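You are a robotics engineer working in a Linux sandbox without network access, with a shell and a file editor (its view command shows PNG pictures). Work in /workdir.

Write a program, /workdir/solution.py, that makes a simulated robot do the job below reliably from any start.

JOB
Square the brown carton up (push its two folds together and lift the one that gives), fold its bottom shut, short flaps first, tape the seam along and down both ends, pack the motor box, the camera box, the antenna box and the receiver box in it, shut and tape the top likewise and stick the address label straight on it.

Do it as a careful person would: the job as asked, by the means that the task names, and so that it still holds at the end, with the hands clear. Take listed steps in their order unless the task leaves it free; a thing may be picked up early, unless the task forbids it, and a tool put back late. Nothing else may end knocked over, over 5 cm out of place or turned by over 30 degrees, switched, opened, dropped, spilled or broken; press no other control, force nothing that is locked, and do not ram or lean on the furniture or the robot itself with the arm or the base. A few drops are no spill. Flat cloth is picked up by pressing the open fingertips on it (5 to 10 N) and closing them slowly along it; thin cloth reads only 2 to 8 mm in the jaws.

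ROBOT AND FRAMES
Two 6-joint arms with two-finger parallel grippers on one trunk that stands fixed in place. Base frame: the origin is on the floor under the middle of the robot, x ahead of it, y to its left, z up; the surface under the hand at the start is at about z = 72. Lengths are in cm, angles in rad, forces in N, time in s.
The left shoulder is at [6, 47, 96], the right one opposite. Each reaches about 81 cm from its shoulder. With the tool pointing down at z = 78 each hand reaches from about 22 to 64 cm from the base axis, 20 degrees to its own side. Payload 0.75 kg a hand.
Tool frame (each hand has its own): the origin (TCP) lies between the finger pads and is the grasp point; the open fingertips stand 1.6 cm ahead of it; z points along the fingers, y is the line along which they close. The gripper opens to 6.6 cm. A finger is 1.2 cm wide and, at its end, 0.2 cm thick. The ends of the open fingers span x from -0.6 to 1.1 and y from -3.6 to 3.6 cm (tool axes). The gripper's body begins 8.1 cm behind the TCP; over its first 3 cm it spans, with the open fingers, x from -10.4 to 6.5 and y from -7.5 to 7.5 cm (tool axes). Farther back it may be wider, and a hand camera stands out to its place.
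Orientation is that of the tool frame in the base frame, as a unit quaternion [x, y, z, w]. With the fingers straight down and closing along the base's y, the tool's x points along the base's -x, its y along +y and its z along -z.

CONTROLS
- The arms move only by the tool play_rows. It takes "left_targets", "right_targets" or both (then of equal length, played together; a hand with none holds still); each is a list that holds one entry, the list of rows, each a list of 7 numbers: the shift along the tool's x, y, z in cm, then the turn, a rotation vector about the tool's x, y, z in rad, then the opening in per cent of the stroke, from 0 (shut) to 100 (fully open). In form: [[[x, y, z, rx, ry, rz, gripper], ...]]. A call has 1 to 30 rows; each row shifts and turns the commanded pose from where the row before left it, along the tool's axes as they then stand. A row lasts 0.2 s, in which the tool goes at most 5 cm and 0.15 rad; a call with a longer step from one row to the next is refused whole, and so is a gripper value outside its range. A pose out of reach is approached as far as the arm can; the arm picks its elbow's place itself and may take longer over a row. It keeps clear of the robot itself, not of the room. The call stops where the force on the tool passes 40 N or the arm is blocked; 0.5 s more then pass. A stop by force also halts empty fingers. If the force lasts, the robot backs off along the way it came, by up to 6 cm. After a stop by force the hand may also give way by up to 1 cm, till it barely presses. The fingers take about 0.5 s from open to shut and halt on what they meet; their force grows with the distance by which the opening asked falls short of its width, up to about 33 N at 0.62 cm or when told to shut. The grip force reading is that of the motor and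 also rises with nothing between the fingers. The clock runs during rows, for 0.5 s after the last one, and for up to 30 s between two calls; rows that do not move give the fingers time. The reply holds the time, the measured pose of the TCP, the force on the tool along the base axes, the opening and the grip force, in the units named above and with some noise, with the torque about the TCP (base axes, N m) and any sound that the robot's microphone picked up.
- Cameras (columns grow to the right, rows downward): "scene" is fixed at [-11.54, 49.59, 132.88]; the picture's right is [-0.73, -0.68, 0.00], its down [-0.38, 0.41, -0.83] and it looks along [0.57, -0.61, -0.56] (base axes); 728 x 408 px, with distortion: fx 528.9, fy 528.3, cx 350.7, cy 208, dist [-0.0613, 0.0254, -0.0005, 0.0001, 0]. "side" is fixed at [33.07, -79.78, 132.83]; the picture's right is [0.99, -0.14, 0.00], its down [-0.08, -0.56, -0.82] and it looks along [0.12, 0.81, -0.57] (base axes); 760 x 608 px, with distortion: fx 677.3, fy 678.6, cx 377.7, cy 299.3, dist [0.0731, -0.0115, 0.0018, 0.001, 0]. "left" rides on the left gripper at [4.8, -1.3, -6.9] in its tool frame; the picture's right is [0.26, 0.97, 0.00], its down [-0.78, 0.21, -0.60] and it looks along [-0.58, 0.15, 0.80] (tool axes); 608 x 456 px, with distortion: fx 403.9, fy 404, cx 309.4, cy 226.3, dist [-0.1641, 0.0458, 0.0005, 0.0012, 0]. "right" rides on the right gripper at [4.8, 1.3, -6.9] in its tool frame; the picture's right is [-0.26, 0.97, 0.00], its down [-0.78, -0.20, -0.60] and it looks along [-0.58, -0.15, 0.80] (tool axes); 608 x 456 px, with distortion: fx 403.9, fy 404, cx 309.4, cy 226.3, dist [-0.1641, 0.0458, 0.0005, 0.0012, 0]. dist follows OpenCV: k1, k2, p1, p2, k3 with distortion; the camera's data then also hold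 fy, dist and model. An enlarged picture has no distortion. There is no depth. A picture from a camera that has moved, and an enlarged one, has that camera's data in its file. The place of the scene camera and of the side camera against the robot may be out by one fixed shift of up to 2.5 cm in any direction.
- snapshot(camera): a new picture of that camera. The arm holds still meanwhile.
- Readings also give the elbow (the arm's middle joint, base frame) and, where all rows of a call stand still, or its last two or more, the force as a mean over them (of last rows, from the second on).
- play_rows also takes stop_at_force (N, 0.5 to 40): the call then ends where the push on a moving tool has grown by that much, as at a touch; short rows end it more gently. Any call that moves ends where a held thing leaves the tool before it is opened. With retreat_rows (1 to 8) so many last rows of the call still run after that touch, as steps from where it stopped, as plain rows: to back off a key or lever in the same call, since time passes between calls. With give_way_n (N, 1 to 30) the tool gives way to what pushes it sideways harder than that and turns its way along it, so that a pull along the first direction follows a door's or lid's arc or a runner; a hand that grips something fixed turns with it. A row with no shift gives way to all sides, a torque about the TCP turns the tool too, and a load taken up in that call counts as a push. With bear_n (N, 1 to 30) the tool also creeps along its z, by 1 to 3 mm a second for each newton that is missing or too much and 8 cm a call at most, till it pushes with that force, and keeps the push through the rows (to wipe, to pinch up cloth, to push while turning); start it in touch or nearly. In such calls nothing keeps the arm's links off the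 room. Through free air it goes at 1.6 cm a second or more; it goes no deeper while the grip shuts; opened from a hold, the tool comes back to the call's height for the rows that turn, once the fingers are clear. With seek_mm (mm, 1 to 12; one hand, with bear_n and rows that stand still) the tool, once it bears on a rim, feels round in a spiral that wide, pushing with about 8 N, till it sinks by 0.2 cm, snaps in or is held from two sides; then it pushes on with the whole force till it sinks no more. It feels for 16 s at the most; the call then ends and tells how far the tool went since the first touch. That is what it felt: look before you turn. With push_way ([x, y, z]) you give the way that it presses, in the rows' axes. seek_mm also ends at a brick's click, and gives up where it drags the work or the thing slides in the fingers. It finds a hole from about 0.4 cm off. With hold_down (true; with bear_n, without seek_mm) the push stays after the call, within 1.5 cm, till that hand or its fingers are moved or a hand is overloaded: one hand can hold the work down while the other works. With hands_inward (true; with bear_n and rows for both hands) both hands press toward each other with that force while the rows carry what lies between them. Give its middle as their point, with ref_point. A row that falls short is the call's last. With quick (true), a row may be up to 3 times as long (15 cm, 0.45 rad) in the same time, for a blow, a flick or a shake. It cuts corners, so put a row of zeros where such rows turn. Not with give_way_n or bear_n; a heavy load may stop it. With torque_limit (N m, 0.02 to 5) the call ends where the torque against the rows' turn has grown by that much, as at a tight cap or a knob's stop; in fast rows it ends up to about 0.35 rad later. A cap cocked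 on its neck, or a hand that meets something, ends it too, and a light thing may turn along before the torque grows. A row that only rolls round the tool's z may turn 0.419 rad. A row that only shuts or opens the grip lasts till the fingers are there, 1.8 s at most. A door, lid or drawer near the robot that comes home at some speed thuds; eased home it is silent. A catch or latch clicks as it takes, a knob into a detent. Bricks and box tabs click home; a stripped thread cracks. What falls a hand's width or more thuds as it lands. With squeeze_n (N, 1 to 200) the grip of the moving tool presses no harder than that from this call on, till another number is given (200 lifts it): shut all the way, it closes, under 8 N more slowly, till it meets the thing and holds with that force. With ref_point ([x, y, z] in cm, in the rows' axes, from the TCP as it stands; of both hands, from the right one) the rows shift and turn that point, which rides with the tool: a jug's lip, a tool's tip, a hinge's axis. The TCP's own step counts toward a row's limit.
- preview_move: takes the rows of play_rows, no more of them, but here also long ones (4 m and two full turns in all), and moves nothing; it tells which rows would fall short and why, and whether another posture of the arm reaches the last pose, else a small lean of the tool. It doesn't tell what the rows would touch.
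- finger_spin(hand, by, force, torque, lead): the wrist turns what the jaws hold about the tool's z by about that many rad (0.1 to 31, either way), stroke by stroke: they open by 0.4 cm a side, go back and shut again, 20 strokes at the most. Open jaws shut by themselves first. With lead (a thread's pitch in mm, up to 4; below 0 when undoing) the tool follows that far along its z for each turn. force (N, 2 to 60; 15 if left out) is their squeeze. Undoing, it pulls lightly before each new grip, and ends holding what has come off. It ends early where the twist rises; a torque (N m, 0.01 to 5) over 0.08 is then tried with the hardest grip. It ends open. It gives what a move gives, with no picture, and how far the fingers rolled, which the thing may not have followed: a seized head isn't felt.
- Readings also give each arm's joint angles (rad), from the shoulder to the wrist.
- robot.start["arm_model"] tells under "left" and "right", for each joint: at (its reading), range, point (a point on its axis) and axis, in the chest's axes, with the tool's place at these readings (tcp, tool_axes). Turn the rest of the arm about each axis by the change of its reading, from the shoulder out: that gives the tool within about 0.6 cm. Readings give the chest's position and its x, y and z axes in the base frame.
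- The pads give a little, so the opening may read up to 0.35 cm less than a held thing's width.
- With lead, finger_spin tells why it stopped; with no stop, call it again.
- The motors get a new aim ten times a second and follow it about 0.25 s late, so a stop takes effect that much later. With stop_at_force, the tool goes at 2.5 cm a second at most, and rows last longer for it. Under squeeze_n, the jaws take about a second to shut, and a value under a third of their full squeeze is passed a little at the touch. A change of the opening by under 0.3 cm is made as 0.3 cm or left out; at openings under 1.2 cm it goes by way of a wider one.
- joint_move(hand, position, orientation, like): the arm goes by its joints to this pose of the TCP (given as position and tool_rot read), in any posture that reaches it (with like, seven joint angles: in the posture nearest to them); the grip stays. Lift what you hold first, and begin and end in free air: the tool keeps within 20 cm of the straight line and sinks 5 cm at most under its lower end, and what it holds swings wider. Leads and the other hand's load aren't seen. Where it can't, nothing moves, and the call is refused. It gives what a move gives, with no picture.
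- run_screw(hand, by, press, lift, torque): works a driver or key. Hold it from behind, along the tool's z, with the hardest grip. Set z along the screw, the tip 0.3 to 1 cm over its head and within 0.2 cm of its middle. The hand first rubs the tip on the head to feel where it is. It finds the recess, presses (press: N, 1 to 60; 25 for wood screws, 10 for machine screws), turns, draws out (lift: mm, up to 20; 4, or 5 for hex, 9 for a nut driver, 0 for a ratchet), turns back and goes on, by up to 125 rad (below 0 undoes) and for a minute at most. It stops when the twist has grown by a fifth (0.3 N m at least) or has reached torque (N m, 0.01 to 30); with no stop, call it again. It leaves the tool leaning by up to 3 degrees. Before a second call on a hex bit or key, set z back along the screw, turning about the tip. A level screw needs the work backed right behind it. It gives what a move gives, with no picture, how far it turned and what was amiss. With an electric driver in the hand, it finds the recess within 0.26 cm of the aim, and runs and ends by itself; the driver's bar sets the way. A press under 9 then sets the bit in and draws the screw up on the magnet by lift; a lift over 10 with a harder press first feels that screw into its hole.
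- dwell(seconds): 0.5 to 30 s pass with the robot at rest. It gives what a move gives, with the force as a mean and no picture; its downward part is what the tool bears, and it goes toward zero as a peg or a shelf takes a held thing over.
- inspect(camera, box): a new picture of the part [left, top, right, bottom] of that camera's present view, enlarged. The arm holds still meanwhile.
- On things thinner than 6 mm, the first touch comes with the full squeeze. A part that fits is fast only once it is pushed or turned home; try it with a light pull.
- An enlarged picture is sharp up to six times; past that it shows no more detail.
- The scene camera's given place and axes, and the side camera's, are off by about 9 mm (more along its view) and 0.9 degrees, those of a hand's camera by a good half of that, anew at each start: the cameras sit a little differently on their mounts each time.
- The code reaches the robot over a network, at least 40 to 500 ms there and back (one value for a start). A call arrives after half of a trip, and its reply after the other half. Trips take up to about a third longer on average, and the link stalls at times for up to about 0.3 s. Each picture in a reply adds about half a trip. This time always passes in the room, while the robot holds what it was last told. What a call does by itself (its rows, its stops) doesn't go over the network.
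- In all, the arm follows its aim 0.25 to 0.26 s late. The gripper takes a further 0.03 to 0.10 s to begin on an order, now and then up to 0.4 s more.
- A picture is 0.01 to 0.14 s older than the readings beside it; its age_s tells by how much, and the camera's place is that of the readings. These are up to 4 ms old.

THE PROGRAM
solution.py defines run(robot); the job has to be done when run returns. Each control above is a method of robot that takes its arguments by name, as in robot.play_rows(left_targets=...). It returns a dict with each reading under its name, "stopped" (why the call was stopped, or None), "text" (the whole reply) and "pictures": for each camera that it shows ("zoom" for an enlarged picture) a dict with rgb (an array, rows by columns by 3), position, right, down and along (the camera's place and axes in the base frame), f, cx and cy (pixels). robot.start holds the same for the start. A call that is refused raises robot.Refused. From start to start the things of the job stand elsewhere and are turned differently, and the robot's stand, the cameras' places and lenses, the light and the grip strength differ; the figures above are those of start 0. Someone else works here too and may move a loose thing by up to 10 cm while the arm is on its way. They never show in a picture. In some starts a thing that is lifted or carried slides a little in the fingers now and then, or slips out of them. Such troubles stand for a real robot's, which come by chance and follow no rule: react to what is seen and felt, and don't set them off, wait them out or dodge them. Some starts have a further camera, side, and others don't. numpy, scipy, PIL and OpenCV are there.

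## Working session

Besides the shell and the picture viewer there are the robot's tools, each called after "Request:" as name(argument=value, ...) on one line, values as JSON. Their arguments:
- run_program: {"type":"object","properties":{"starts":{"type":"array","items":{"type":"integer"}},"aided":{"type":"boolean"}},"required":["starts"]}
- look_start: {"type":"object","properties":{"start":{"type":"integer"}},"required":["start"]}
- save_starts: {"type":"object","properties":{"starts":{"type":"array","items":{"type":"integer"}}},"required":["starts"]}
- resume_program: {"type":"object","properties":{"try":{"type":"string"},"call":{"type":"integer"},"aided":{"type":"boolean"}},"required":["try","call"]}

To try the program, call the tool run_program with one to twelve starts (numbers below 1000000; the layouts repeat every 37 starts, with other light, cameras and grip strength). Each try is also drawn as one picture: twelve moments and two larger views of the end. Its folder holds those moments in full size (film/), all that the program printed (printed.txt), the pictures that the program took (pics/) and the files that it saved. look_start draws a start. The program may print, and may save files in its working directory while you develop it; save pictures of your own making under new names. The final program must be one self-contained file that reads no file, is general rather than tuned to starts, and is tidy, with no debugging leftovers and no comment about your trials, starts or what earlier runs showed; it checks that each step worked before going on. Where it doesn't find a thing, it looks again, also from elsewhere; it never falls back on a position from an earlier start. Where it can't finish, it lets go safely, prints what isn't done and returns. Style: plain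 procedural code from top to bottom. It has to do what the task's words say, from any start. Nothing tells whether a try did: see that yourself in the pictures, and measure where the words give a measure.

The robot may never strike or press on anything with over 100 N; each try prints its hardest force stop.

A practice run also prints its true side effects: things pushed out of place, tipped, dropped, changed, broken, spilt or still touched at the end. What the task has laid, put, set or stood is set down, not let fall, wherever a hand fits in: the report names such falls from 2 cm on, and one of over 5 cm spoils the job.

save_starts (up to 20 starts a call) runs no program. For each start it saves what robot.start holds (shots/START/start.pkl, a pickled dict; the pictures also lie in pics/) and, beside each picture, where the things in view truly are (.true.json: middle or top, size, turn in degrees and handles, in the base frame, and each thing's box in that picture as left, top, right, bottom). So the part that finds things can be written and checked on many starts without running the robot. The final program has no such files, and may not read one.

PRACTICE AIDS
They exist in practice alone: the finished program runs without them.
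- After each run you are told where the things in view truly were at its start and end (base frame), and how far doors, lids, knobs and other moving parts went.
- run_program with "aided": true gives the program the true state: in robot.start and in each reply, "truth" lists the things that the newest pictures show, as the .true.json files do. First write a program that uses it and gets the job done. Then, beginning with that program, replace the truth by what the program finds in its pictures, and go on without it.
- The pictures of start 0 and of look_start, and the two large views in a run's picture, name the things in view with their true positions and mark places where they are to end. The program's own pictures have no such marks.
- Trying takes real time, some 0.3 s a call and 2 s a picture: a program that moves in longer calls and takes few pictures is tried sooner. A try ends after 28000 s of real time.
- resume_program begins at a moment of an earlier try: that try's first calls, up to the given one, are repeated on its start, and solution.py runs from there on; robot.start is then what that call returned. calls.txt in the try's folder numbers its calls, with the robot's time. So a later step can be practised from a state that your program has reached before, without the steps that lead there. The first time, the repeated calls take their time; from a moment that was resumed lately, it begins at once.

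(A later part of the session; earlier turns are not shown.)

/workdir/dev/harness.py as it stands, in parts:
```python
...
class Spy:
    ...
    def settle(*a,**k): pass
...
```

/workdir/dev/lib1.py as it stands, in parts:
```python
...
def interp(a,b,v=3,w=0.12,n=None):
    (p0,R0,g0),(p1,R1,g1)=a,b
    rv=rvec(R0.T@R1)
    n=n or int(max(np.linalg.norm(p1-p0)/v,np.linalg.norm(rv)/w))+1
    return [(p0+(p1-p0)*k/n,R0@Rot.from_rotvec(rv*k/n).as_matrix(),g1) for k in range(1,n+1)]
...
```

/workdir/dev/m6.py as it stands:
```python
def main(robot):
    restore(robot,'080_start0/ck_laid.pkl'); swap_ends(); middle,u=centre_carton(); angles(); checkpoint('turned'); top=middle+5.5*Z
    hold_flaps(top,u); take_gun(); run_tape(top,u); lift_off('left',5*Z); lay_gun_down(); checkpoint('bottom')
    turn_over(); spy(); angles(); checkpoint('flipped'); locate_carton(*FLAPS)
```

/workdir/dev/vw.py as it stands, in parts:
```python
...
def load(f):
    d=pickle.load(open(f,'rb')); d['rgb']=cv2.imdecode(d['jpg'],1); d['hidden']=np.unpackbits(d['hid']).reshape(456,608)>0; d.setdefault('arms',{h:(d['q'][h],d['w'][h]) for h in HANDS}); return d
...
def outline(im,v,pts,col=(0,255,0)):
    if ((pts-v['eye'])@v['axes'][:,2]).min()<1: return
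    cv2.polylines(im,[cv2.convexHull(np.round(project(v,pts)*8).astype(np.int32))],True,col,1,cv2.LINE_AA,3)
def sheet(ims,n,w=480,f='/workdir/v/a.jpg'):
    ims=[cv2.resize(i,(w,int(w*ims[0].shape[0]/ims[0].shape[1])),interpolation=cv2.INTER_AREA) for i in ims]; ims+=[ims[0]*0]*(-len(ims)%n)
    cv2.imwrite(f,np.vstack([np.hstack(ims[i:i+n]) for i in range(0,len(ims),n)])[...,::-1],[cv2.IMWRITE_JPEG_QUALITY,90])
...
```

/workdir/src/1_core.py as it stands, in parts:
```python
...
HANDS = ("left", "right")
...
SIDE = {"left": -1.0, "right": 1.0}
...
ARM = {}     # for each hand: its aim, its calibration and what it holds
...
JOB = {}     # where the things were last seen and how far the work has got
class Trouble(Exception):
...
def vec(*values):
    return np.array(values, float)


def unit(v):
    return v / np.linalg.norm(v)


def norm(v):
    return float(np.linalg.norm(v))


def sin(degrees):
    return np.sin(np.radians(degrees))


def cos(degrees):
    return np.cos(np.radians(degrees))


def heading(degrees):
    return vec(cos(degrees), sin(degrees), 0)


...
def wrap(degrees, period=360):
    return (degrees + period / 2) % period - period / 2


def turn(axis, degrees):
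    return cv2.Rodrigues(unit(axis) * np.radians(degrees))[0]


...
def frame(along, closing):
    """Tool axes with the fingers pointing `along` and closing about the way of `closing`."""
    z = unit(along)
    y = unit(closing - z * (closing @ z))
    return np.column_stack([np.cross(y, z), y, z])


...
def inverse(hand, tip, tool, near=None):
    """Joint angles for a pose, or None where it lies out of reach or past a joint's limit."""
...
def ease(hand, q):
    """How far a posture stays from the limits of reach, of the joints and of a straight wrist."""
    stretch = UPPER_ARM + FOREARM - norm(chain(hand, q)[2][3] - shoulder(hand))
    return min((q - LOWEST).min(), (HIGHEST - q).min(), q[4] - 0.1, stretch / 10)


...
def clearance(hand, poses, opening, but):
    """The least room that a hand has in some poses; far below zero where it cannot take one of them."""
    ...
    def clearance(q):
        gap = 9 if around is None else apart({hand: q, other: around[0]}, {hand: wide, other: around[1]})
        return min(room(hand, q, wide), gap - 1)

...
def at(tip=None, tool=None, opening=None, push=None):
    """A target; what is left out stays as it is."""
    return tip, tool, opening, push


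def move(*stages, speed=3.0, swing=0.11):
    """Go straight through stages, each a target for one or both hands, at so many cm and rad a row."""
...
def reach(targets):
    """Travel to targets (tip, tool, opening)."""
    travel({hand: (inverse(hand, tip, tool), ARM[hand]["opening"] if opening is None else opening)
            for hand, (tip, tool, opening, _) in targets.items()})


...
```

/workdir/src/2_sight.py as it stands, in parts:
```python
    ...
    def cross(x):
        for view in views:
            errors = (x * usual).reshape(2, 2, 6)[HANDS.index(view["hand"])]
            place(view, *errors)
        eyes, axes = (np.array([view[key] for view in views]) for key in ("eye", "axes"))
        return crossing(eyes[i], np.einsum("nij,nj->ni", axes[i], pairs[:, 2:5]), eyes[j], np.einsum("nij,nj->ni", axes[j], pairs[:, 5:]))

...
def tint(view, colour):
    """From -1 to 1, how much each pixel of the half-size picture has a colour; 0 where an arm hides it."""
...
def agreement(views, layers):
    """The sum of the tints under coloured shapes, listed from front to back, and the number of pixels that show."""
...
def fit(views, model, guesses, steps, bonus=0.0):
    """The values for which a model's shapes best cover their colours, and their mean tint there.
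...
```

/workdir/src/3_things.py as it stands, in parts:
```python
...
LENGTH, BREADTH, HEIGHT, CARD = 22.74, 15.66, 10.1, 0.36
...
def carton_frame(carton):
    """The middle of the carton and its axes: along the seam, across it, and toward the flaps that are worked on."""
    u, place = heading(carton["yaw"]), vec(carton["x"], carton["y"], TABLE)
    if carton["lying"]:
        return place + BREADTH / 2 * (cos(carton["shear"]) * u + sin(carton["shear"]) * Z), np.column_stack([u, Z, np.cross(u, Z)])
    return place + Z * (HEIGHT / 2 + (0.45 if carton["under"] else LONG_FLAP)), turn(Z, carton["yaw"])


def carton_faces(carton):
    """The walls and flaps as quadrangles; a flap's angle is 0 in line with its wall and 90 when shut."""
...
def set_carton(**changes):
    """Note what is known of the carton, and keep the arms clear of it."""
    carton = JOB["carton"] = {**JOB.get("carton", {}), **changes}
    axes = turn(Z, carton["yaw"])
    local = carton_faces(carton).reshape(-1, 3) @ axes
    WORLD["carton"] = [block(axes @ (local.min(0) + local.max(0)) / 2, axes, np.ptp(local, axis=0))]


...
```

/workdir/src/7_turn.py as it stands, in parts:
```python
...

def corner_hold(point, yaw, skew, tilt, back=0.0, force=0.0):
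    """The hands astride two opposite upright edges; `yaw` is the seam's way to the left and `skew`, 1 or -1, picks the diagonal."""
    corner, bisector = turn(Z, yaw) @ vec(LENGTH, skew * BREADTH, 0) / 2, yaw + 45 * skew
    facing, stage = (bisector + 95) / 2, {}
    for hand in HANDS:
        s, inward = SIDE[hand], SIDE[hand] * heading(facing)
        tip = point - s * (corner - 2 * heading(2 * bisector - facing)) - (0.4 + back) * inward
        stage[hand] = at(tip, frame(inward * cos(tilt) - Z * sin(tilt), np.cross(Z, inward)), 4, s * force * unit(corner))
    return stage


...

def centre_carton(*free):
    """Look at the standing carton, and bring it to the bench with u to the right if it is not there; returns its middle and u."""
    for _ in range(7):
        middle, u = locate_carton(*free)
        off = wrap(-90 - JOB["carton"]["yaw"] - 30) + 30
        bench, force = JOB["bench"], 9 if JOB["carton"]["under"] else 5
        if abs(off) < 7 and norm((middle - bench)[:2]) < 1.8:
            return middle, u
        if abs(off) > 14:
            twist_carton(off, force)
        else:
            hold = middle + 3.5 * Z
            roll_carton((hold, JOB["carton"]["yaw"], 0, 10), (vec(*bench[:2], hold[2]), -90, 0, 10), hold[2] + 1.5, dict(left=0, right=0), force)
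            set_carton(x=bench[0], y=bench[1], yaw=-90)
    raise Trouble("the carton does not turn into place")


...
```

```bash
cd /workdir && cat dev/ld.py dev/mk && python3 - <<'E'
import re
s=open('src/7_turn.py').read()
a=s.index('def corner_hold'); b=s.index('def centre_carton')
new='''def corner_hold(hand, point, yaw, skew, tilt, back=0.0, force=0.0):
    """A hand astride one of two opposite upright edges; `yaw` is the seam's way to the left and `skew`, 1 or -1, picks the diagonal."""
    s, corner, bisector = SIDE[hand], turn(Z, yaw) @ vec(LENGTH, skew * BREADTH, 0) / 2, yaw + 45 * skew
    facing = (bisector + 95) / 2
    inward = s * heading(facing)
    tip = point - s * (corner - 2 * heading(2 * bisector - facing)) - (0.4 + back) * inward
    return at(tip, frame(inward * cos(tilt) - Z * sin(tilt), np.cross(Z, inward)), 4, s * force * unit(corner))


def twist_carton(by, force):
    """Slide the standing carton to the bench while turning it by as much of an angle as one hold allows."""
    middle, yaw, bench = carton_frame(JOB["carton"])[0], JOB["carton"]["yaw"], JOB["bench"]
    holds = []
    for skew in (1, -1):
        diagonal = 102 + wrap(yaw + 34.6 * skew - 102, 180)
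        if 44 < diagonal < 160:
            holds.append((np.clip(by, 48 - diagonal, 158 - diagonal), diagonal - 34.6 * skew, skew))
    step, start, skew = min(holds, key=lambda hold: abs(by - hold[0]))
    shares = np.linspace(0, 1, 12)

    def hold(hand, tilts, k, back=0.0, force=0.0, rise=0.0):
        point = middle + (3 + rise) * Z + k * (bench - middle) * (1, 1, 0)
        return corner_hold(hand, point, start + k * step, skew, np.interp(k, (0, 1), tilts), back, force)

    def merit(hand, tilts):
        poses = [hold(hand, tilts, *place)[:2] for place in [(0, 4, 0, 5), (0, 3), *zip(shares), (1, 3), (1, 4, 0, 5)]]
        if clearance(hand, poses, 4, ("carton",)) < 0.5:
            return -9
        return min(0.25, *[ease(hand, inverse(hand, *target)) for target in poses]) - 0.001 * abs(tilts[0] - tilts[1]) - 0.001 * tilts[0]

    tilts = {hand: max(itertools.product((30, 40, 50, 60), repeat=2), key=partial(merit, hand)) for hand in HANDS}
    print(tilts, [merit(h,tilts[h]) for h in HANDS])

    def stage(*place):
        return {hand: hold(hand, tilts[hand], *place) for hand in HANDS}

    reach(stage(0, 4, 0, 5))
    move(stage(0, 2.5))
    settle(*HANDS, within=0.3)
    move(stage(0), *[stage(0, 0, force)] * 2, speed=0.7); log()
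    for i in range(0,12,4): move(*[stage(k, 0, force) for k in shares[i:i+4]], speed=1.4); log()
    move(stage(1), stage(1, 3), speed=1.2); log()
    move(stage(1, 4, 0, 5))
    set_carton(x=bench[0], y=bench[1], yaw=yaw + step)


'''
open('src/7_turn.py','w').write(s[:a]+new+s[b:])
E
dev/mk dev/m6.py && python3 dev/mock.py 0 080_start0/ck_laid.pkl
```

```text
"load the sources as one namespace: from ld import *"
import glob,pickle,json,sys,time
for _f in sorted(glob.glob('/workdir/src/[0-9]*.py')): exec(compile(open(_f).read(),_f,'exec'),globals())
np.set_printoptions(precision=2,suppress=True,linewidth=200)
def things(s):
    T={}
    for f in sorted(glob.glob(f'/workdir/shots/{s}/pics/*.true.json')):
        for t in json.load(open(f))['things']: T[t['name']]=t
    return T
class Still:
    def __init__(s,r): s.start=r
    def snapshot(s,camera): return s.start
def plates(c):
    out=[]
    for f in carton_faces(c):
        a,b=f[1]-f[0],f[3]-f[0]; ax=np.column_stack([unit(a),unit(b),unit(np.cross(a,b))]); out.append(block(f.mean(0),ax,(norm(a),norm(b),0.36)))
    return out
PN=['Nw','Nf','Nu','Rw','Rf','Ru','Fw','Ff','Fu','Lw','Lf','Lu']; BN=['f-','f+','rail','lens','D405','wrist','arm','load']
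def touch(hand,tip,tool,opening,c,skip=1.5):
    ARM.setdefault(hand,dict(load=None)); q=inverse(hand,tip,tool)
    if q is None: return 'None'
    best=[]
    for n,part in zip(BN,body(hand,q,opening)):
        if n[0]=='f': part=part[(tip-part)@tool[:,2]>skip]
        best+=[(distance(part,p).min(),n,m) for p,m in zip(plates(c),PN)]
    f=min(b for b in best if b[1][0]=='f'); r=min(b for b in best if b[1][0]!='f')
    return 'e%.2f q6 %.1f %s/%s %.1f %s/%s %.1f'%(ease(hand,q),q[5],f[1],f[2],f[0],r[1],r[2],r[0])
def report(tag,stage,c,skip=1.5):
    qs={h:inverse(h,*stage[h][:2]) for h in stage}
    t=[touch(h,*stage[h][:2],stage[h][2] or 0,c,skip) for h in stage]
    print(tag,' | '.join(t),'| apart %.1f'%apart(qs,{h:stage[h][2] or 0 for h in HANDS}) if len(qs)==2 and all(q is not None for q in qs.values()) else '')
def CART(x=39.5,y=-10,yaw=-90,**k): return {**dict(x=x,y=y,yaw=yaw,lying=False,shear=90,**UNFOLDED),**k}
#!/bin/bash
cd /workdir; (for f in src/[0-9]*.py; do cat $f; done; if [ -n "$1" ]; then cat dev/harness.py "$@"; fi) > solution.py; python3 -c "import ast;ast.parse(open('solution.py').read())"; date +%H:%M:%S
05:09:18
{'left': (40, 60), 'right': (30, 40)} [0.19, 0.21]
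{'left': (30, 60), 'right': (30, 30)} [0.19, 0.22]
CHECKPOINT turned call 276 t=457.8 real=4
  slide (-9, np.float64(0.6620267513775131))
CHECKPOINT bottom call 308 t=534.8 real=5
CHECKPOINT flipped call 316 t=561.6 real=5
END t 565.7 calls 317 real 5
MOCK OK 63 calls 565.7 s
```

Request:
resume_program(try="080_start0", call=254, aided=true)

```text
start 0: the program ran to its end; ended at 552 s after 93 calls; force stops 1, the hardest at 45 N; side effects: ct carton back bottom is still touched; ct gun is still touched; ct motor is still touched; ct camera is still touched; ct antenna is still touched; ct receiver is still touched; picture: runs/082_start0/film.png
truly, at the start (base frame, cm): brown carton middle [44.3, -10.8, 72.2], turned -108.0 degrees; motor box middle [37.4, 23.9, 74.0], turned 157.0 degrees; brown carton inside top [40.1, -9.4, 79.8], turned -108.0 degrees; camera box middle [31.3, 6.9, 73.8], turned 117.0 degrees; antenna box middle [46.6, 22.0, 73.4], turned -79.0 degrees; receiver box middle [41.0, 9.2, 73.2], turned 88.0 degrees; address label middle [56.1, 13.2, 79.5], turned -66.0 degrees; label feeder middle [59.6, 14.8, 75.7], turned -66.0 degrees; brown carton left bottom flap middle [37.3, -4.9, 72.8], turned to 0.0 degrees (shut 90.0, open 0.0); brown carton back bottom flap middle [31.3, -22.4, 73.1], turned to 0.0 degrees (shut 90.0, open 0.0); brown carton front bottom flap middle [35.9, -8.1, 72.2], turned to 0.0 degrees (shut 90.0, open 0.0); brown carton back wall middle [39.8, -25.1, 73.1], turned to 178.0 degrees (shut 90.0, open 0.0); brown carton right bottom flap middle [30.6, -25.8, 72.4], turned to -0.0 degrees (shut 90.0, open 0.0); brown carton left wall middle [45.4, -7.5, 72.8], turned to 2.0 degrees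 (shut 90.0, open 0.0); brown carton right wall middle [38.7, -28.4, 72.4], turned to 2.0 degrees (shut 90.0, open 0.0); brown carton back top flap middle [48.2, -27.8, 73.1], turned to 0.0 degrees (shut 90.0, open 0.0)
truly, at the end (base frame, cm): brown carton middle [48.1, -9.1, 84.6], turned 91.0 degrees; motor box middle [13.9, 4.6, 85.3], turned 89.0 degrees; brown carton inside top [40.5, -9.3, 89.1], turned 91.0 degrees; camera box middle [14.1, -5.1, 85.1], turned 178.0 degrees; antenna box middle [4.0, 4.7, 84.7], turned 179.0 degrees; receiver box middle [3.9, -4.9, 84.5], turned -1.0 degrees; address label middle [56.1, 13.2, 79.5], turned -66.0 degrees; brown carton right bottom flap middle [40.3, -1.7, 88.8], turned to 97.6 degrees (shut 90.0, open 0.0); brown carton right wall middle [40.3, 2.1, 84.6], turned to 88.8 degrees (shut 90.0, open 0.0); brown carton back bottom flap middle [36.6, -9.0, 89.7], turned to 90.7 degrees (shut 90.0, open 0.0); red tape gun middle [40.7, -28.7, 102.4], turned 88.0 degrees; brown carton front bottom flap middle [44.3, -9.2, 89.6], turned to 90.7 degrees (shut 90.0, open 0.0); brown carton back wall middle [32.8, -9.1, 84.6], turned to 91.2 degrees (shut 90.0, open 0.0); brown carton right top flap middle [40.3, 2.1, 76.1], turned to -0.0 degrees (shut 90.0, open 0.0); brown carton left bottom flap middle [40.7, -16.5, 88.8], turned to 97.7 degrees (shut 90.0, open 0.0); brown carton back top flap middle [32.6, -9.1, 75.8], turned to -2.2 degrees (shut 90.0, open 0.0)
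truly, parts that move: brown carton left bottom flap turns from 90 (shut) to 0 (open) degrees: 0 at the start, 0 to 99.1 on the way, 97.7 at the end; brown carton back bottom flap turns from 90 (shut) to 0 (open) degrees: 0 at the start, 0 to 90.7 on the way, 90.7 at the end; brown carton front bottom flap turns from 90 (shut) to 0 (open) degrees: 0 at the start, 0 to 90.7 on the way, 90.7 at the end; brown carton back wall turns from 90 (shut) to 0 (open) degrees: 178 at the start, 91.2 to 178 on the way, 91.2 at the end; brown carton right bottom flap turns from 90 (shut) to 0 (open) degrees: -0 at the start, -0 to 97.6 on the way, 97.6 at the end; brown carton left wall turns from 90 (shut) to 0 (open) degrees: 2 at the start, 2 to 88.6 on the way, 88.6 at the end; brown carton right wall turns from 90 (shut) to 0 (open) degrees: 2 at the start, 2 to 88.8 on the way, 88.8 at the end; brown carton back top flap turns from 90 (shut) to 0 (open) degrees: 0 at the start, -7.9 to 0.4 on the way, -2.2 at the end
 model [-3.6 -3.4 19.8] swivel 2.9 F [11.  8.  2.] w 2.16 M [39.4 -9.9 84.6] -90 
      533.7 heard: rip
  down t=533.7 roller uvz [-3.  -0.1  0.6] lean 25 in tool [-4.4 -3.9 20.6] model [-3.6 -3.4 19.8] swivel 3.7 F [11.  7. 17.] w 2.16 M [39.4 -9.9 84.6] -90 
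  slide (np.float64(-11.852124023437499), np.float64(-0.44926765051934264))
      539.0 heard: rip, rip, rip
  edge t=539.0 roller uvz [ 8.1 -0.1  0.6] lean 34 in tool [-4.3 -2.8 20.6] model [-3.7 -3.4 20.2] swivel 4.6 F [10.  4.  8.] w 2.18 M [39.4 -9.9 84.6] -90 
      540.8 heard: rip
  c1 t=540.8 roller uvz [ 9.8 -0.2  0.7] lean 39 in tool [-4.3 -2.8 20.5] model [-3.7 -3.4 20.2] swivel 5.2 F [13.  2.  1.] w 2.18 M [39.4 -9.9 84.6] -90 
  c2 t=542.8 roller uvz [11.4 -0.1  0.1] lean 46 in tool [-4.3 -3.7 20.4] model [-3.7 -3.4 20.2] swivel 7.5 F [ 0.  1. -0.] w 2.18 M [39.4 -9.9 84.6] -90 
  c3 t=545.3 roller uvz [11.4  0.2 -0.1] lean 63 in tool [-3.6 -2.8 20.7] model [-3.7 -3.4 20.2] swivel 10.0 F [ 1. -8. 10.] w 2.16 M [39.4 -9.9 84.6] -90 
  c4 t=546.5 roller uvz [11.3  0.2  0.1] lean 66 in tool [-3.  -3.1 20.6] model [-3.7 -3.4 20.2] swivel 9.3 F [  0. -15.  11.] w 2.16 M [39.6 -9.9 84.6] -90 
  tab t=549.0 roller uvz [11.2 -0.1  0.2] lean 78 in tool [-2.1 -1.1 20.7] model [-3.7 -3.4 20.2] swivel 8.5 F [  3. -21.  21.] w 2.27 M [40.4 -9.3 84.6] -89 
      551.9 STOP stopped in row 11 (right hand): the force on the tool passed its limit at 45 N (the readings are from after the stop); the commanded pose is now the measured one
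Traceback (most recent call last):
  File "solution.py", line 1727, in run
    try: main(robot)
         ~~~~^^^^^^^
  File "solution.py", line 1771, in main
    hold_flaps(top,u); take_gun(); run_tape(top,u); lift_off('left',5*Z); lay_gun_down(); checkpoint('bottom')
                                   ~~~~~~~~^^^^^^^
  File "solution.py", line 1658, in run_tape
    move(*[roller(12.5 + out, -6, lean, -3 * u) for out, lean in ((0, 50), (0.05, 40), (0.5, 30))], speed=1.2, swing=0.06); see('lean')
    ~~~~^^^^^^^^^^^^^^^^^^^^^^^^^^^^^^^^^^^^^^^^^^^^^^^^^^^^^^^^^^^^^^^^^^^^^^^^^^^^^^^^^^^^^^^^^^^^^^^^^^^^^^^^^^^^^^^^^^
  File "solution.py", line 413, in move
    play(tracks)
    ~~~~^^^^^^^^
  File "solution.py", line 375, in play
    raise Trouble(reply["stopped"])
<run_path>.Trouble: stopped in row 11 (right hand): the force on the tool passed its limit at 45 N (the readings are from after the stop); the commanded pose is now the measured one
END t 551.9 calls 347 real 129
```

```bash
cd /workdir && cat runs/082_start0/printed.txt | head -50; cat runs/080_start0/printed.txt | head -40
```

```text
     405.8 carton  x 39.5 y -9.4 yaw -270.0 err [-0.1  0.2  0.1] yaw 1.0 q=0.90 cpu 0.3
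{'left': (40, 60), 'right': (30, 40)} [0.19, 0.21]
   M [39.55 -9.9  84.7 ] yaw 90 tilt 90 l uvz=[11.  -5.7  3. ] err=[-0.3 -0.6  0. ] r uvz=[-10.4   5.9   3.1] err=[0.2 0.1 0.1]
   M [39.32 -9.43 84.6 ] yaw 117 tilt 90 l uvz=[10.5 -6.2  3. ] err=[-0.  -0.3 -0. ] r uvz=[-10.    6.    3.4] err=[-0.1  0.6  0.3]
   M [39.27 -9.28 84.6 ] yaw 153 tilt 90 l uvz=[10.  -7.1  3.1] err=[0.6 0.2 0. ] r uvz=[-9.8  6.1  3.2] err=[-0.2  0.5  0.1]
   M [39.6  -9.24 84.6 ] yaw 9 tilt 90 l uvz=[-9.4  7.8  3. ] err=[ 1.2  0.7 -0. ] r uvz=[ 9.6 -6.5  3.1] err=[0.1 0.1 0. ]
   M [39.24 -9.29 84.6 ] yaw 11 tilt 90 l uvz=[-10.8  10.5   2.9] err=[ 0.2  0.1 -0.1] r uvz=[10.9 -9.6  3. ] err=[ 0.2  0.2 -0. ]
     438.9 carton  x 39.2 y -8.5 yaw -166.8 err [0.2 0.9 0.1] yaw 2.2 q=0.90 cpu 0.2
{'left': (30, 60), 'right': (30, 30)} [0.19, 0.22]
   M [39.57 -9.07 84.6 ] yaw -170 tilt 90 l uvz=[-9.6 -8.5  3.1] err=[0.6 0.1 0. ] r uvz=[9.4 6.9 3.3] err=[0.1 0.3 0.2]
   M [39.41 -8.95 84.7 ] yaw -152 tilt 90 l uvz=[-10.1  -8.3   2.9] err=[ 0.9  0.4 -0.1] r uvz=[9.3 7.  3.2] err=[-0.2  0.5  0.3]
   M [39.94 -8.78 84.6 ] yaw -130 tilt 89 l uvz=[-10.2  -8.6   3.1] err=[1.7 1.1 0. ] r uvz=[9.3 7.6 3.3] err=[-0.2  0.3  0.2]
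   M [40.28 -9.35 84.6 ] yaw -104 tilt 90 l uvz=[-10.9  -8.7   2.8] err=[ 1.7  1.4 -0.3] r uvz=[9.5 7.9 3.3] err=[ 0.5 -0.6  0.2]
   M [40.32 -9.84 84.6 ] yaw -98 tilt 90 l uvz=[-13.1 -10.6   3.1] err=[0.1 0.  0.1] r uvz=[11.6  7.9  3. ] err=[ 0.1  0.2 -0.1]
     463.0 carton  x 40.3 y -9.0 yaw -97.4 err [-0.   0.9  0.1] yaw 0.6 q=0.90 cpu 0.4
     482.5 carton  x 38.6 y -9.0 yaw -89.3 err [-0.3  0.9  0.1] yaw 0.7 q=0.90 cpu 0.3
   carton [46.6, -9.8, 84.6] 90.0 90 Bb=90.4 Bt~2.4 BW=91.4 Fb=90.6 Ft~0.5 Lb=97.5 Lt=-0 LW=88.6 Rb=96.3 Rt=-0 RW=88.6
CHECKPOINT turned call 304 t=482.5 real=70
     500.9 gun err [0.3 0.7] yaw 1.3 q=0.77 cpu 0.4 (old)
     508.2 gun err [0.3 0.7] yaw 1.3 q=0.48 cpu 0.3 
  beside t=526.7 roller uvz [23.7 -0.2  3.4] lean 10 in tool [-3.5 -3.9 20.8] model [-3.3 -3.4 19.8] swivel 0.1 F [18.  4.  5.] w 2.16 M [39.4 -9.9 84.6] -90 
   hung [-11.85  -0.19] 0.8475257730941657
  above t=531.7 roller uvz [-3.  -0.2  1.9] lean 25 in tool [-4.6 -3.8 20.5] model [-3.6 -3.4 19.8] swivel 2.9 F [11.  8.  2.] w 2.16 M [39.4 -9.9 84.6] -90 
      533.7 heard: rip
  down t=533.7 roller uvz [-3.  -0.1  0.6] lean 25 in tool [-4.4 -3.9 20.6] model [-3.6 -3.4 19.8] swivel 3.7 F [11.  7. 17.] w 2.16 M [39.4 -9.9 84.6] -90 
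  slide (np.float64(-11.852124023437499), np.float64(-0.44926765051934264))
      539.0 heard: rip, rip, rip
  edge t=539.0 roller uvz [ 8.1 -0.1  0.6] lean 34 in tool [-4.3 -2.8 20.6] model [-3.7 -3.4 20.2] swivel 4.6 F [10.  4.  8.] w 2.18 M [39.4 -9.9 84.6] -90 
      540.8 heard: rip
  c1 t=540.8 roller uvz [ 9.8 -0.2  0.7] lean 39 in tool [-4.3 -2.8 20.5] model [-3.7 -3.4 20.2] swivel 5.2 F [13.  2.  1.] w 2.18 M [39.4 -9.9 84.6] -90 
  c2 t=542.8 roller uvz [11.4 -0.1  0.1] lean 46 in tool [-4.3 -3.7 20.4] model [-3.7 -3.4 20.2] swivel 7.5 F [ 0.  1. -0.] w 2.18 M [39.4 -9.9 84.6] -90 
  c3 t=545.3 roller uvz [11.4  0.2 -0.1] lean 63 in tool [-3.6 -2.8 20.7] model [-3.7 -3.4 20.2] swivel 10.0 F [ 1. -8. 10.] w 2.16 M [39.4 -9.9 84.6] -90 
  c4 t=546.5 roller uvz [11.3  0.2  0.1] lean 66 in tool [-3.  -3.1 20.6] model [-3.7 -3.4 20.2] swivel 9.3 F [  0. -15.  11.] w 2.16 M [39.6 -9.9 84.6] -90 
  tab t=549.0 roller uvz [11.2 -0.1  0.2] lean 78 in tool [-2.1 -1.1 20.7] model [-3.7 -3.4 20.2] swivel 8.5 F [  3. -21.  21.] w 2.27 M [40.4 -9.3 84.6] -89 
      551.9 STOP stopped in row 11 (right hand): the force on the tool passed its limit at 45 N (the readings are from after the stop); the commanded pose is now the measured one
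Traceback (most recent call last):
  File "solution.py", line 1727, in run
    try: main(robot)
         ~~~~^^^^^^^
  File "solution.py", line 1771, in main
    hold_flaps(top,u); take_gun(); run_tape(top,u); lift_off('left',5*Z); lay_gun_down(); checkpoint('bottom')
                                   ~~~~~~~~^^^^^^^
  File "solution.py", line 1658, in run_tape
    move(*[roller(12.5 + out, -6, lean, -3 * u) for out, lean in ((0, 50), (0.05, 40), (0.5, 30))], speed=1.2, swing=0.06); see('lean')
    ~~~~^^^^^^^^^^^^^^^^^^^^^^^^^^^^^^^^^^^^^^^^^^^^^^^^^^^^^^^^^^^^^^^^^^^^^^^^^^^^^^^^^^^^^^^^^^^^^^^^^^^^^^^^^^^^^^^^^^
  File "solution.py", line 413, in move
    play(tracks)
    ~~~~^^^^^^^^
  File "solution.py", line 375, in play
    raise Trouble(reply["stopped"])
CHECKPOINT cut call 245 t=384.4 real=68
   carton [31.9, -9.6, 84.6] -91.0 90 Bb=90.6 Bt~2.4 BW=91.5 Fb=90.7 Ft~0.2 Lb=99.1 Lt=-0 LW=88.5 Rb=96.5 Rt~-0 RW=88.5
   laid gun [50.7, -50.0, 74.9] -6.0 0
CHECKPOINT laid call 254 t=402.0 real=81
     405.9 carton  x 39.3 y -9.8 yaw -90.2 err [-0.3 -0.1  0.1] yaw 0.8 q=0.90 cpu 0.2
END t 405.9 calls 257 real 85
```

```bash
cd /workdir && cat dev/sv.py dev/vw.py; ls runs/082_start0/*.pkl; cat src/2_sight.py
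```

```text
#!/usr/bin/env python3
"sv.py RUN [first [count [step]]] : recorded views with the WORLD of the following view drawn in"
from vw import *
run=glob.glob('/workdir/runs/'+sys.argv[1]+'*')[0]; fs=sorted(glob.glob(run+'/view_*.pkl')); a=[int(x) for x in sys.argv[2:]]+[None]*3
V=[load(f) for f in fs]; idx=list(range(len(V))); idx=idx[a[0]:] if a[0] is None or a[0]<=0 else [i for i in idx if V[i]['n']>=a[0]]; idx=idx[::a[2]][:a[1] or 12]; ims=[]
for i in idx:
    v=V[i]; im=v['rgb'].copy(); im[v['hidden']]=im[v['hidden']]*0.6+np.array([0,0,50]); W=next((w for w in V[i+1:] if w['t']>v['t']),v)['WORLD']
    if not os.environ.get('RAW'):
      for n,ps in W.items():
        if n not in('table','deck','unseen'):
            for p in ps: outline(im,v,corners(p))
    else: im=v['rgb'].copy()
    cv2.putText(im,'%d %s t%s'%(v['n'],v['hand'][0],v['t']),(4,22),0,0.8,(255,255,0),2); ims.append(im)
sheet(ims,min(len(ims),4 if len(ims)>6 else 3 if len(ims)>4 or len(ims)==3 else 2),400 if len(ims)>6 else 500)
from ld import *
import os
def load(f):
    d=pickle.load(open(f,'rb')); d['rgb']=cv2.imdecode(d['jpg'],1); d['hidden']=np.unpackbits(d['hid']).reshape(456,608)>0; d.setdefault('arms',{h:(d['q'][h],d['w'][h]) for h in HANDS}); return d
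def start_of(run): return int(run.rstrip('/').split('start')[-1])
def surveyed(run,redo=False):
    run='/workdir/runs/'+run; V=[load(f) for f in sorted(glob.glob(run+'/view_*.pkl'))][:16]
    c=pickle.load(open(run+'/ck_survey.pkl','rb')); ARM.update(c['ARM']); LINK['reply']=c['reply']; WORLD.clear()
    if redo or not os.path.exists(run+'/cal.pkl'):
        P=calibrate(V); pickle.dump((P,{h:(ARM[h]['offset'],ARM[h]['mount'],ARM[h]['white']) for h in HANDS}),open(run+'/cal.pkl','wb'))
    P,cal=pickle.load(open(run+'/cal.pkl','rb'))
    for h in HANDS: ARM[h]['offset'],ARM[h]['mount'],ARM[h]['white']=cal[h]
    for v in V: place(v,*cal[v['hand']][:2]); hide_arms(v,14)
    T=dict(c['T']); T.update({k:v for k,v in things(start_of(run)%37).items() if k not in T})
    return V,P,T
def tblock(t): return block(t['centre'],turn(Z,t['yaw']),t['size'])
def outline(im,v,pts,col=(0,255,0)):
    if ((pts-v['eye'])@v['axes'][:,2]).min()<1: return
    cv2.polylines(im,[cv2.convexHull(np.round(project(v,pts)*8).astype(np.int32))],True,col,1,cv2.LINE_AA,3)
def sheet(ims,n,w=480,f='/workdir/v/a.jpg'):
    ims=[cv2.resize(i,(w,int(w*ims[0].shape[0]/ims[0].shape[1])),interpolation=cv2.INTER_AREA) for i in ims]; ims+=[ims[0]*0]*(-len(ims)%n)
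    cv2.imwrite(f,np.vstack([np.hstack(ims[i:i+n]) for i in range(0,len(ims),n)])[...,::-1],[cv2.IMWRITE_JPEG_QUALITY,90])
RUNS=[os.path.basename(os.path.dirname(f)) for f in sorted(glob.glob('/workdir/runs/*/ck_survey.pkl'))]
runs/082_start0/ck_turned.pkl
runs/082_start0/view_0256.pkl
runs/082_start0/view_0257.pkl
runs/082_start0/view_0275.pkl
runs/082_start0/view_0276.pkl
runs/082_start0/view_0292.pkl
runs/082_start0/view_0293.pkl
runs/082_start0/view_0303.pkl
runs/082_start0/view_0304.pkl
runs/082_start0/view_0312.pkl
runs/082_start0/view_0314.pkl
runs/082_start0/view_0326.pkl
# ---------------------------------------------------------------- pictures

LENS = {hand: vec(4.76, 1.26 * SIDE[hand], -8.52) for hand in HANDS}
GAZE = {hand: unit(vec(-0.58, -0.15 * SIDE[hand], 0.8)) for hand in HANDS}


def picture(hand):
    """A picture of a hand's camera without distortion, with the readings that belong to it."""
    shot = LINK["robot"].snapshot(camera=hand)["pictures"][hand]
    lens = np.array([[shot["f"], 0, shot["cx"]], [0, shot.get("fy", shot["f"]), shot["cy"]], [0, 0, 1]])
    rgb = cv2.undistort(shot["rgb"], lens, np.asarray(shot.get("dist", np.zeros(5)), float))
    axes = Rotation.from_matrix(np.column_stack([shot["right"], shot["down"], shot["along"]])).as_matrix()
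    view = dict(hand=hand, rgb=rgb, lens=lens, read=(read_joints(hand), np.asarray(shot["position"], float), axes),
                arms={arm: (read_joints(arm), width(arm)) for arm in HANDS})
    place(view, ARM[hand]["offset"], ARM[hand]["mount"])
    hide_arms(view, 14 if "white" in ARM[hand] else 30)
    return view


def hide_arms(view, margin):
    parts = [body(hand, q + ARM[hand]["offset"], opening) for hand, (q, opening) in view["arms"].items()]
    own = HANDS.index(view["hand"])
    view["hidden"] = cover(view, parts[own][:2] + parts[own][7:], margin) | cover(view, parts[1 - own], margin // 2)


def place(view, offset, mount):
    """Work out where the camera truly was, given the joints' offsets and the error of its mount."""
    q, eye, axes = view["read"]
    read_tip, read_tool = forward(view["hand"], q)
    tip, tool = forward(view["hand"], q + offset)
    view["eye"] = tip + tool @ (read_tool.T @ (eye - read_tip) + mount[:3])
    view["axes"] = tool @ read_tool.T @ axes @ cv2.Rodrigues(mount[3:])[0]


def project(view, points):
    seen = (points - view["eye"]) @ view["axes"]
    return (seen / np.maximum(seen[..., 2:], 0.5)) @ view["lens"][:2].T


def rays(view, pixels):
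    return np.column_stack([pixels, np.ones(len(pixels))]) @ np.linalg.inv(view["lens"]).T @ view["axes"].T


def cover(view, shapes, margin=0, scale=1.0):
    """A mask of the pixels that convex sets of points cover."""
    mask = np.zeros([round(side * scale) for side in view["rgb"].shape[:2]], np.uint8)
    for points in shapes:
        points = points[(points - view["eye"]) @ view["axes"][:, 2] > 0.5]
        if len(points) > 2:
            pixels = np.clip((project(view, points) + 0.5) * scale - 0.5, -4000, 4000)
            cv2.fillConvexPoly(mask, cv2.convexHull(np.round(pixels * 8).astype(np.int32)), 1, shift=3)
    return cv2.dilate(mask, np.ones((2 * margin + 1,) * 2, np.uint8)) > 0 if margin else mask > 0


# ---------------------------------------------------------------- calibration

def landmarks(view):
    grey = cv2.resize(cv2.cvtColor(view["rgb"], cv2.COLOR_RGB2GRAY), None, fx=2, fy=2, interpolation=cv2.INTER_CUBIC)
    mask = cv2.resize((~view["hidden"]).astype(np.uint8), grey.shape[::-1], interpolation=cv2.INTER_NEAREST)
    marks, looks = cv2.SIFT_create(1500, contrastThreshold=0.02).detectAndCompute(grey, mask)
    if len(marks) < 2:
        return np.zeros((0, 3)), None
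    pixels = (np.array([mark.pt for mark in marks]) - 0.75) / 2
    return rays(view, pixels) @ view["axes"], looks


def crossing(eyes0, rays0, eyes1, rays1):
    """Where pairs of rays come nearest, and by what angle they miss each other."""
    rays0, rays1 = (r / np.linalg.norm(r, axis=1, keepdims=True) for r in (rays0, rays1))
    base, normal = eyes1 - eyes0, np.cross(rays0, rays1)
    square = (normal**2).sum(1) + 1e-9
    depth = (np.cross(base, rays1) * normal).sum(1) / square
    spread = np.sqrt((np.cross(base, rays0)**2).sum(1) + (np.cross(base, rays1)**2).sum(1))
    return eyes0 + rays0 * depth[:, None], (base * normal).sum(1) / spread


def pair_landmarks(views):
    """Rows of (first view, second view, ray in the first, ray in the second) for landmarks seen twice."""
    marks, pairs = [landmarks(view) for view in views], []
    for i, j in itertools.combinations(range(len(views)), 2):
        if marks[i][1] is None or marks[j][1] is None or norm(views[i]["eye"] - views[j]["eye"]) < 3:
            continue
        alike = np.array([(a.queryIdx, a.trainIdx) for a, b in cv2.BFMatcher().knnMatch(marks[i][1], marks[j][1], k=2)
                          if a.distance < 0.72 * b.distance], int).reshape(-1, 2)
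        first, second = marks[i][0][alike[:, 0]], marks[j][0][alike[:, 1]]
        points, miss = crossing(views[i]["eye"], first @ views[i]["axes"].T, views[j]["eye"], second @ views[j]["axes"].T)
        likely = (np.abs(miss) < 0.14) & (np.abs(points[:, 2] - TABLE - 10) < 35) & (points[:, 0] > 10)
        if likely.sum() >= 10:
            first, second = first[likely], second[likely]
            fits = cv2.findEssentialMat(first[:, :2], second[:, :2], np.eye(3), cv2.RANSAC, 0.999, 0.003)[1]
            if fits is not None and fits.sum() >= 10:
                kept = np.flatnonzero(fits)
                pairs += [(i, j, *first[k], *second[k]) for k in kept[::1 + len(kept) // 120]]
    return np.array(pairs).reshape(-1, 8)


def calibrate(views):
    """Find the joints' offsets and the cameras' mount errors that make all views agree.

    Returns the landmarks' places, or None where the pictures do not settle it.
    """
    pairs = pair_landmarks(views)
    if len(pairs) < 150:
        return None
    i, j = pairs[:, :2].astype(int).T
    usual = np.tile(np.r_[np.radians([0.7, 0.7, 0.9, 2.5, 2.5, 2.5]), [0.5] * 3, [0.009] * 3], 2)

    def cross(x):
        for view in views:
            errors = (x * usual).reshape(2, 2, 6)[HANDS.index(view["hand"])]
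            place(view, *errors)
        eyes, axes = (np.array([view[key] for view in views]) for key in ("eye", "axes"))
        return crossing(eyes[i], np.einsum("nij,nj->ni", axes[i], pairs[:, 2:5]), eyes[j], np.einsum("nij,nj->ni", axes[j], pairs[:, 5:]))

    x = np.zeros(24)
    for noise in (0.05, 0.02, 0.008, 0.004, 0.002, 0.0015):
        def misfit(x):
            miss = cross(x)[1] / noise
            return np.r_[np.sign(miss) * np.sqrt(np.log1p(miss**2)), x]
        x = least_squares(misfit, x, method="lm", max_nfev=150).x
    points, miss = cross(x)
    good = np.abs(miss) < 0.003
    if good.mean() < 0.6:
        return None
    for hand, (offset, mount) in zip(HANDS, (x * usual).reshape(2, 2, 6)):
        ARM[hand]["q"] = ARM[hand]["q"] + offset - ARM[hand]["offset"]
        ARM[hand].update(offset=offset, mount=mount)
    for view in views:
        hide_arms(view, 14)
    for hand in HANDS:
        shades = np.vstack([shade(view)[~view["hidden"][::2, ::2]] for view in views if view["hand"] == hand])
        ARM[hand]["white"] = np.median(shades[(shades[:, 2] > 70) & (np.hypot(*shades.T[:2]) < 0.25)], axis=0)
    return points[good]


# ---------------------------------------------------------------- matching shapes to colours

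# hue, its spread either way (degrees) and the least strength, in the plane of log(red/green) and log(blue/green)
COLOURS = dict(brown=(-55, 16, 0.23), orange=(-57, 22, 0.3), red=(-4, 20, 0.17), yellow=(-81, 14, 0.28),
               green=(-147, 26, 0.13), blue=(130, 30, 0.28))


def shade(view):
    """A half-size picture of log(red/green), log(blue/green) and brightness."""
    red, green, blue = cv2.split(cv2.resize(view["rgb"].astype(np.float32), None, fx=0.5, fy=0.5, interpolation=cv2.INTER_AREA) + 5)
    return np.dstack([np.log(red / green), np.log(blue / green), (red + green + blue) / 3])


def filled(likeness):
    """A colour's map with the print and glare filled in that lie between its patches."""
    _, patches, stats, _ = cv2.connectedComponentsWithStats((likeness > 0.2).astype(np.uint8))
    mask = (patches > 0) & (stats[patches, cv2.CC_STAT_AREA] >= 5)
    count, groups = cv2.connectedComponents(cv2.dilate(mask.astype(np.uint8), np.ones((21, 21), np.uint8)))
    inside = np.full(likeness.shape, -1, np.float32)
    for group in range(1, count):
        cv2.fillConvexPoly(inside, cv2.convexHull(np.argwhere(mask & (groups == group))[:, ::-1].astype(np.int32)), 0.6)
    return np.maximum(likeness, inside)


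def solid(likeness):
    """A colour's map with everything filled in that it encloses."""
    outlines, _ = cv2.findContours((likeness > 0).astype(np.uint8), cv2.RETR_EXTERNAL, cv2.CHAIN_APPROX_SIMPLE)
    inside = cv2.drawContours(np.zeros(likeness.shape, np.uint8), outlines, -1, 1, cv2.FILLED)
    return np.where(cv2.erode(inside, np.ones((3, 3), np.uint8)), 1, likeness)


def tint(view, colour):
    """From -1 to 1, how much each pixel of the half-size picture has a colour; 0 where an arm hides it."""
    if colour not in view:
        white = ARM[view["hand"]]["white"]
        a, b, light = np.moveaxis(shade(view) - white * (1, 1, 0), -1, 0)
        strength = np.hypot(a, b)
        if colour.endswith(" box"):
            likeness = filled(tint(view, colour[:-4]))
        elif colour == "carton":
            likeness = solid(tint(view, "brown"))
        elif colour in COLOURS:
            hue, spread, least = COLOURS[colour]
            off = np.abs(wrap(np.degrees(np.arctan2(b, a)) - hue))
            likeness = np.minimum.reduce([(spread - off) / 5, (strength / least - 1) * 3, (light - 16) / 5])
        elif colour == "white":
            likeness = np.minimum((light / white[2] - 0.85) * 5, (0.19 - strength) * 15)
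        else:
            likeness = np.minimum((0.68 - light / white[2]) * 8, (0.4 - strength) * 10)
        view[colour] = (np.clip(likeness, -1, 1) * ~view["hidden"][::2, ::2]).astype(np.float32)
    return view[colour]


def agreement(views, layers):
    """The sum of the tints under coloured shapes, listed from front to back, and the number of pixels that show."""
    total = count = 0
    for view in views:
        free = ~view["hidden"][::2, ::2]
        for colour, shapes in layers:
            mask = cover(view, shapes, scale=0.5) & free
            total, count, free = total + tint(view, colour)[mask].sum(), count + np.count_nonzero(mask), free & ~mask
    return total, count


def fit(views, model, guesses, steps, bonus=0.0):
    """The values for which a model's shapes best cover their colours, and their mean tint there.

    The bonus makes up for print and glare, which leave parts of a thing without its colour.
    """
    guesses, steps = np.atleast_2d(guesses).astype(float), np.diag(steps)
    views = [view for view in views if agreement([view], model(*guesses[0]))[1] > 40]

    def misfit(x):
        total, count = agreement(views, model(*x @ steps))
        return -total - bonus * count

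    def improve(x, size):
        simplex = x + np.vstack([0 * x, size * np.eye(len(x))])
        return minimize(misfit, x, method="Nelder-Mead", options=dict(initial_simplex=simplex, xatol=0.04, fatol=np.inf, maxfev=250)).x

    best = min((improve(x, 1) for x in guesses @ np.linalg.inv(steps)), key=misfit)
    best = improve(improve(best, -0.6), 0.25) @ steps
    total, count = agreement(views, model(*best))
    return best, total / (count + 100)


def in_view(views, parts):
    """Whether the pictures between them show most of the corners of some blocks."""
    points = np.vstack([corners(part) for part in parts])
    shown = np.zeros(len(points), bool)
    for view in views:
        columns, rows = np.clip(project(view, points) + 1, 0, np.add(view["hidden"].shape[::-1], 1)).astype(int).T
        shown |= ~np.pad(view["hidden"], 1, constant_values=True)[rows, columns]
    return shown.mean() >= 0.7


def spot(views, height, patches, middle, radius, yaws):
    """Search the plane at a height for a pattern of coloured rectangles (colour, x, y, length, width, weight).

    Returns x, y and yaw of the best place within a radius of the middle.
    """
    cell, rim = 0.5, int(max(np.hypot(abs(x) + length / 2, abs(y) + wide / 2) for _, x, y, length, wide, _ in patches) * 2) + 1
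    line = np.arange(-int(radius / cell) - rim, int(radius / cell) + rim + 1) * cell
    ground = np.stack(np.meshgrid(middle[0] + line, middle[1] + line, [height], indexing="ij"), -1)[:, :, 0]
    pixels = [((project(view, ground) - 0.5) / 2).astype(np.float32) for view in views]
    maps = {}
    for colour in {patch[0] for patch in patches}:
        layers = [cv2.remap(tint(view, colour), where, None, cv2.INTER_LINEAR) for view, where in zip(views, pixels)]
        maps[colour] = sum(layers) / (sum(np.abs(layer) for layer in layers) + 0.5)
    near = np.stack(np.meshgrid(*[np.arange(-rim, rim + 1) * cell] * 2, indexing="ij"), -1)
    outside = np.hypot(*np.meshgrid(line, line)) > radius
    found = []
    for yaw in yaws:
        local, score = near @ turn(Z, yaw)[:2, :2], 0
        for colour, x, y, length, wide, weight in patches:
            inside = (np.abs(local - (x, y)) < (length / 2, wide / 2)).all(-1).astype(np.float32)
            score = score + weight * cv2.filter2D(maps[colour], -1, inside / inside.sum())
        i, j = np.unravel_index(np.argmax(score - 99 * outside), outside.shape)
        found.append((score[i, j], *ground[i, j, :2], yaw))
    return np.array(max(found)[1:])
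```

```bash
cd /workdir/dev && cat > ov.py <<'E'
#!/usr/bin/env python3
"ov.py RUN n... : views with the fitted carton (green) and the carton tint"
from vw import *
run=glob.glob('/workdir/runs/'+sys.argv[1]+'*')[0]; fs=sorted(glob.glob(run+'/view_*.pkl')); V=[load(f) for f in fs]; ims=[]; ts=[]
for n in map(int,sys.argv[2:]):
    i=[k for k,v in enumerate(V) if v['n']==n][0]; v=V[i]; ARM.update(v['ARM']); im=v['rgb'].copy()
    c=next((w for w in V[i+1:] if w['t']>v['t']),v)['job']['carton']
    for f in carton_faces(c): outline(im,v,f)
    t=tint(v,'carton'); ims.append(im); ts.append(cv2.resize(np.dstack([(t*127+128).astype(np.uint8)]*3),(608,456)))
sheet(ims+ts,len(ims),500 if len(ims)<4 else 400)
E
python3 ov.py 082 303 304
```

```text
(no output)
```

View /workdir/v/a.jpg

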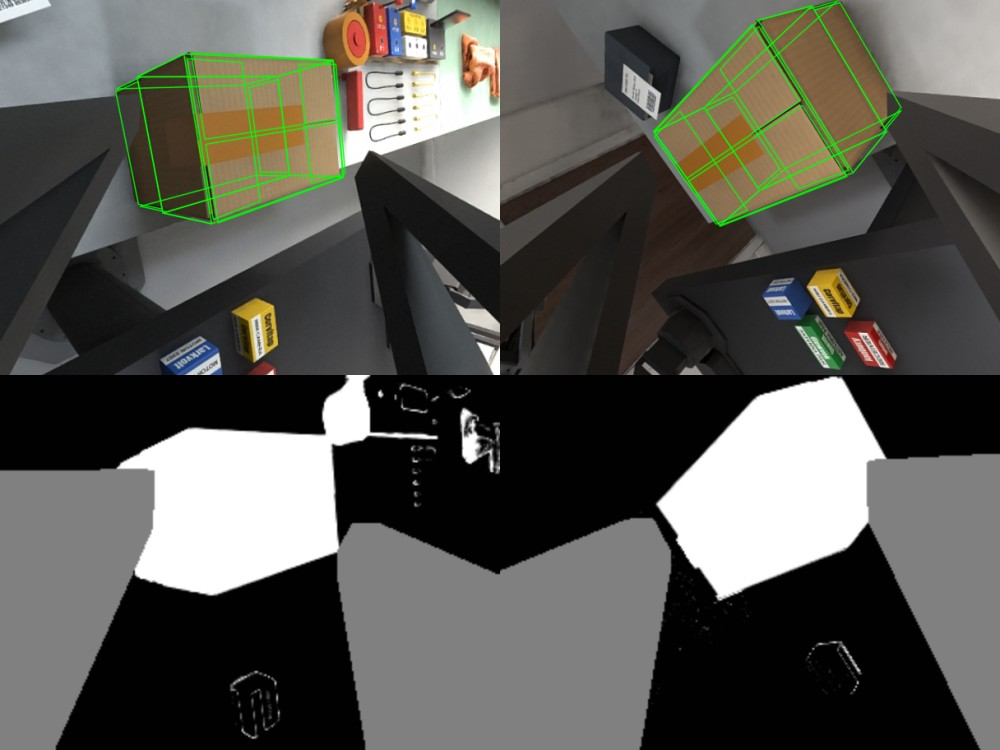

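```bash
cd /workdir/dev && cat > t15.py <<'E'
from vw import *
for run in sys.argv[1:]:
  fs=sorted(glob.glob(glob.glob('/workdir/runs/'+run+'*')[0]+'/view_*.pkl')); V=[load(f) for f in fs]
  for i,v in enumerate(V):
    if 'brown carton' not in v['fresh'] or 'carton' not in v['job']: continue
    ARM.update(v['ARM']); c=dict(next((w for w in V[i+1:] if w['t']>v['t']),v)['job']['carton']); t=v['truth']['brown carton']
    if c['lying']: continue
    m,_=carton_frame(c); yaw=c['yaw']+wrap(t['yaw']-c['yaw'],180); w=np.cross(Z,heading(yaw))
    M=min((np.array(t['centre'])+s*7.65*w for s in(1,-1)),key=lambda p:norm(p-m))
    def model(x,y,z,yaw):
        f=carton_faces({**c,'x':x,'y':y,'yaw':yaw})+z*Z; return [('carton',[*f,f[::3].reshape(-1,3)])]
    if agreement([v],model(*M[:2],0,yaw))[1]<3000: continue
    x,q=fit([v],lambda x,y,a:model(x,y,0,a),vec(*M[:2],yaw),(1,1,3))
    print(v['n'],v['hand'],'err',x-vec(*M[:2],yaw),'q%.2f'%q,'eye',(v['eye']-M).round(0),'q',v['q'][v['hand']])
E
python3 t15.py 082 080 077 075
```

```text
256 left err [-0.08  0.27  1.56] q0.90 eye [ 0. 29. 31.] q [0.4  0.35 1.32 1.05 1.52 0.51]
257 right err [-0.29  0.41  1.23] q0.89 eye [ -0. -27.  30.] q [-0.1   0.12  1.75  1.07  1.74  0.64]
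275 left err [-0.36  0.54  1.83] q0.89 eye [14. 25. 31.] q [0.46 0.39 1.17 0.82 1.13 2.73]
276 right err [0.2  0.97 2.39] q0.91 eye [-28.   0.  31.] q [ 1.44  0.25  1.14 -0.38  1.91  0.76]
292 left err [-0.12  0.85  0.8 ] q0.91 eye [-1. 29. 31.] q [ 0.82 -0.01  1.57  0.04  0.95 -1.87]
293 right err [-0.04  0.91 -0.2 ] q0.90 eye [ -1. -27.  31.] q [ 0.19  0.22  1.25  0.47  1.96 -0.77]
303 left err [-0.21  0.39  1.09] q0.89 eye [ 0. 29. 31.] q [ 0.74 -0.16  1.87  0.34  0.53 -2.78]
304 right err [-0.31  0.77  0.72] q0.91 eye [ -0. -27.  31.] q [ 0.29 -0.34  1.89  0.31  1.12 -2.45]
326 right err [ 0.34 -3.23 10.53] q0.79 eye [ -2. -24.  39.] q [0.25 0.21 0.96 0.22 2.15 0.36]
220 right err [ 0.1  -3.59  6.95] q0.82 eye [ -2. -24.  39.] q [0.24 0.23 0.93 0.22 2.16 0.36]
256 left err [-0.11  0.01  1.62] q0.92 eye [ 0. 29. 31.] q [0.4  0.36 1.32 1.06 1.52 0.51]
257 right err [-0.17  0.38  0.59] q0.89 eye [ -0. -27.  30.] q [-0.1   0.12  1.75  1.07  1.74  0.64]
196 left err [-0.12 -0.28  2.84] q0.91 eye [-0. 29. 31.] q [0.41 0.34 1.35 1.06 1.51 0.5 ]
197 right err [-0.12  0.51  1.06] q0.92 eye [ -0. -27.  30.] q [ 0.19  0.23  1.25  0.47  1.96 -0.77]
149 left err [-0.09 -0.2   1.45] q0.97 eye [ 0. 28. 31.] q [0.38 0.17 1.67 1.23 1.24 0.85]
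150 right err [-0.55  0.94  4.28] q0.96 eye [ -0. -28.  30.] q [-0.1   0.1   1.77  1.07  1.74  0.64]
160 left err [-0.17  0.06  1.14] q0.93 eye [-0. 28. 31.] q [ 0.67  0.45  0.83  0.38  1.77 -0.7 ]
161 right err [-0.12  1.02  0.77] q0.93 eye [ -0. -27.  31.] q [ 0.31 -0.01  1.46  0.24  1.65 -1.46]
```

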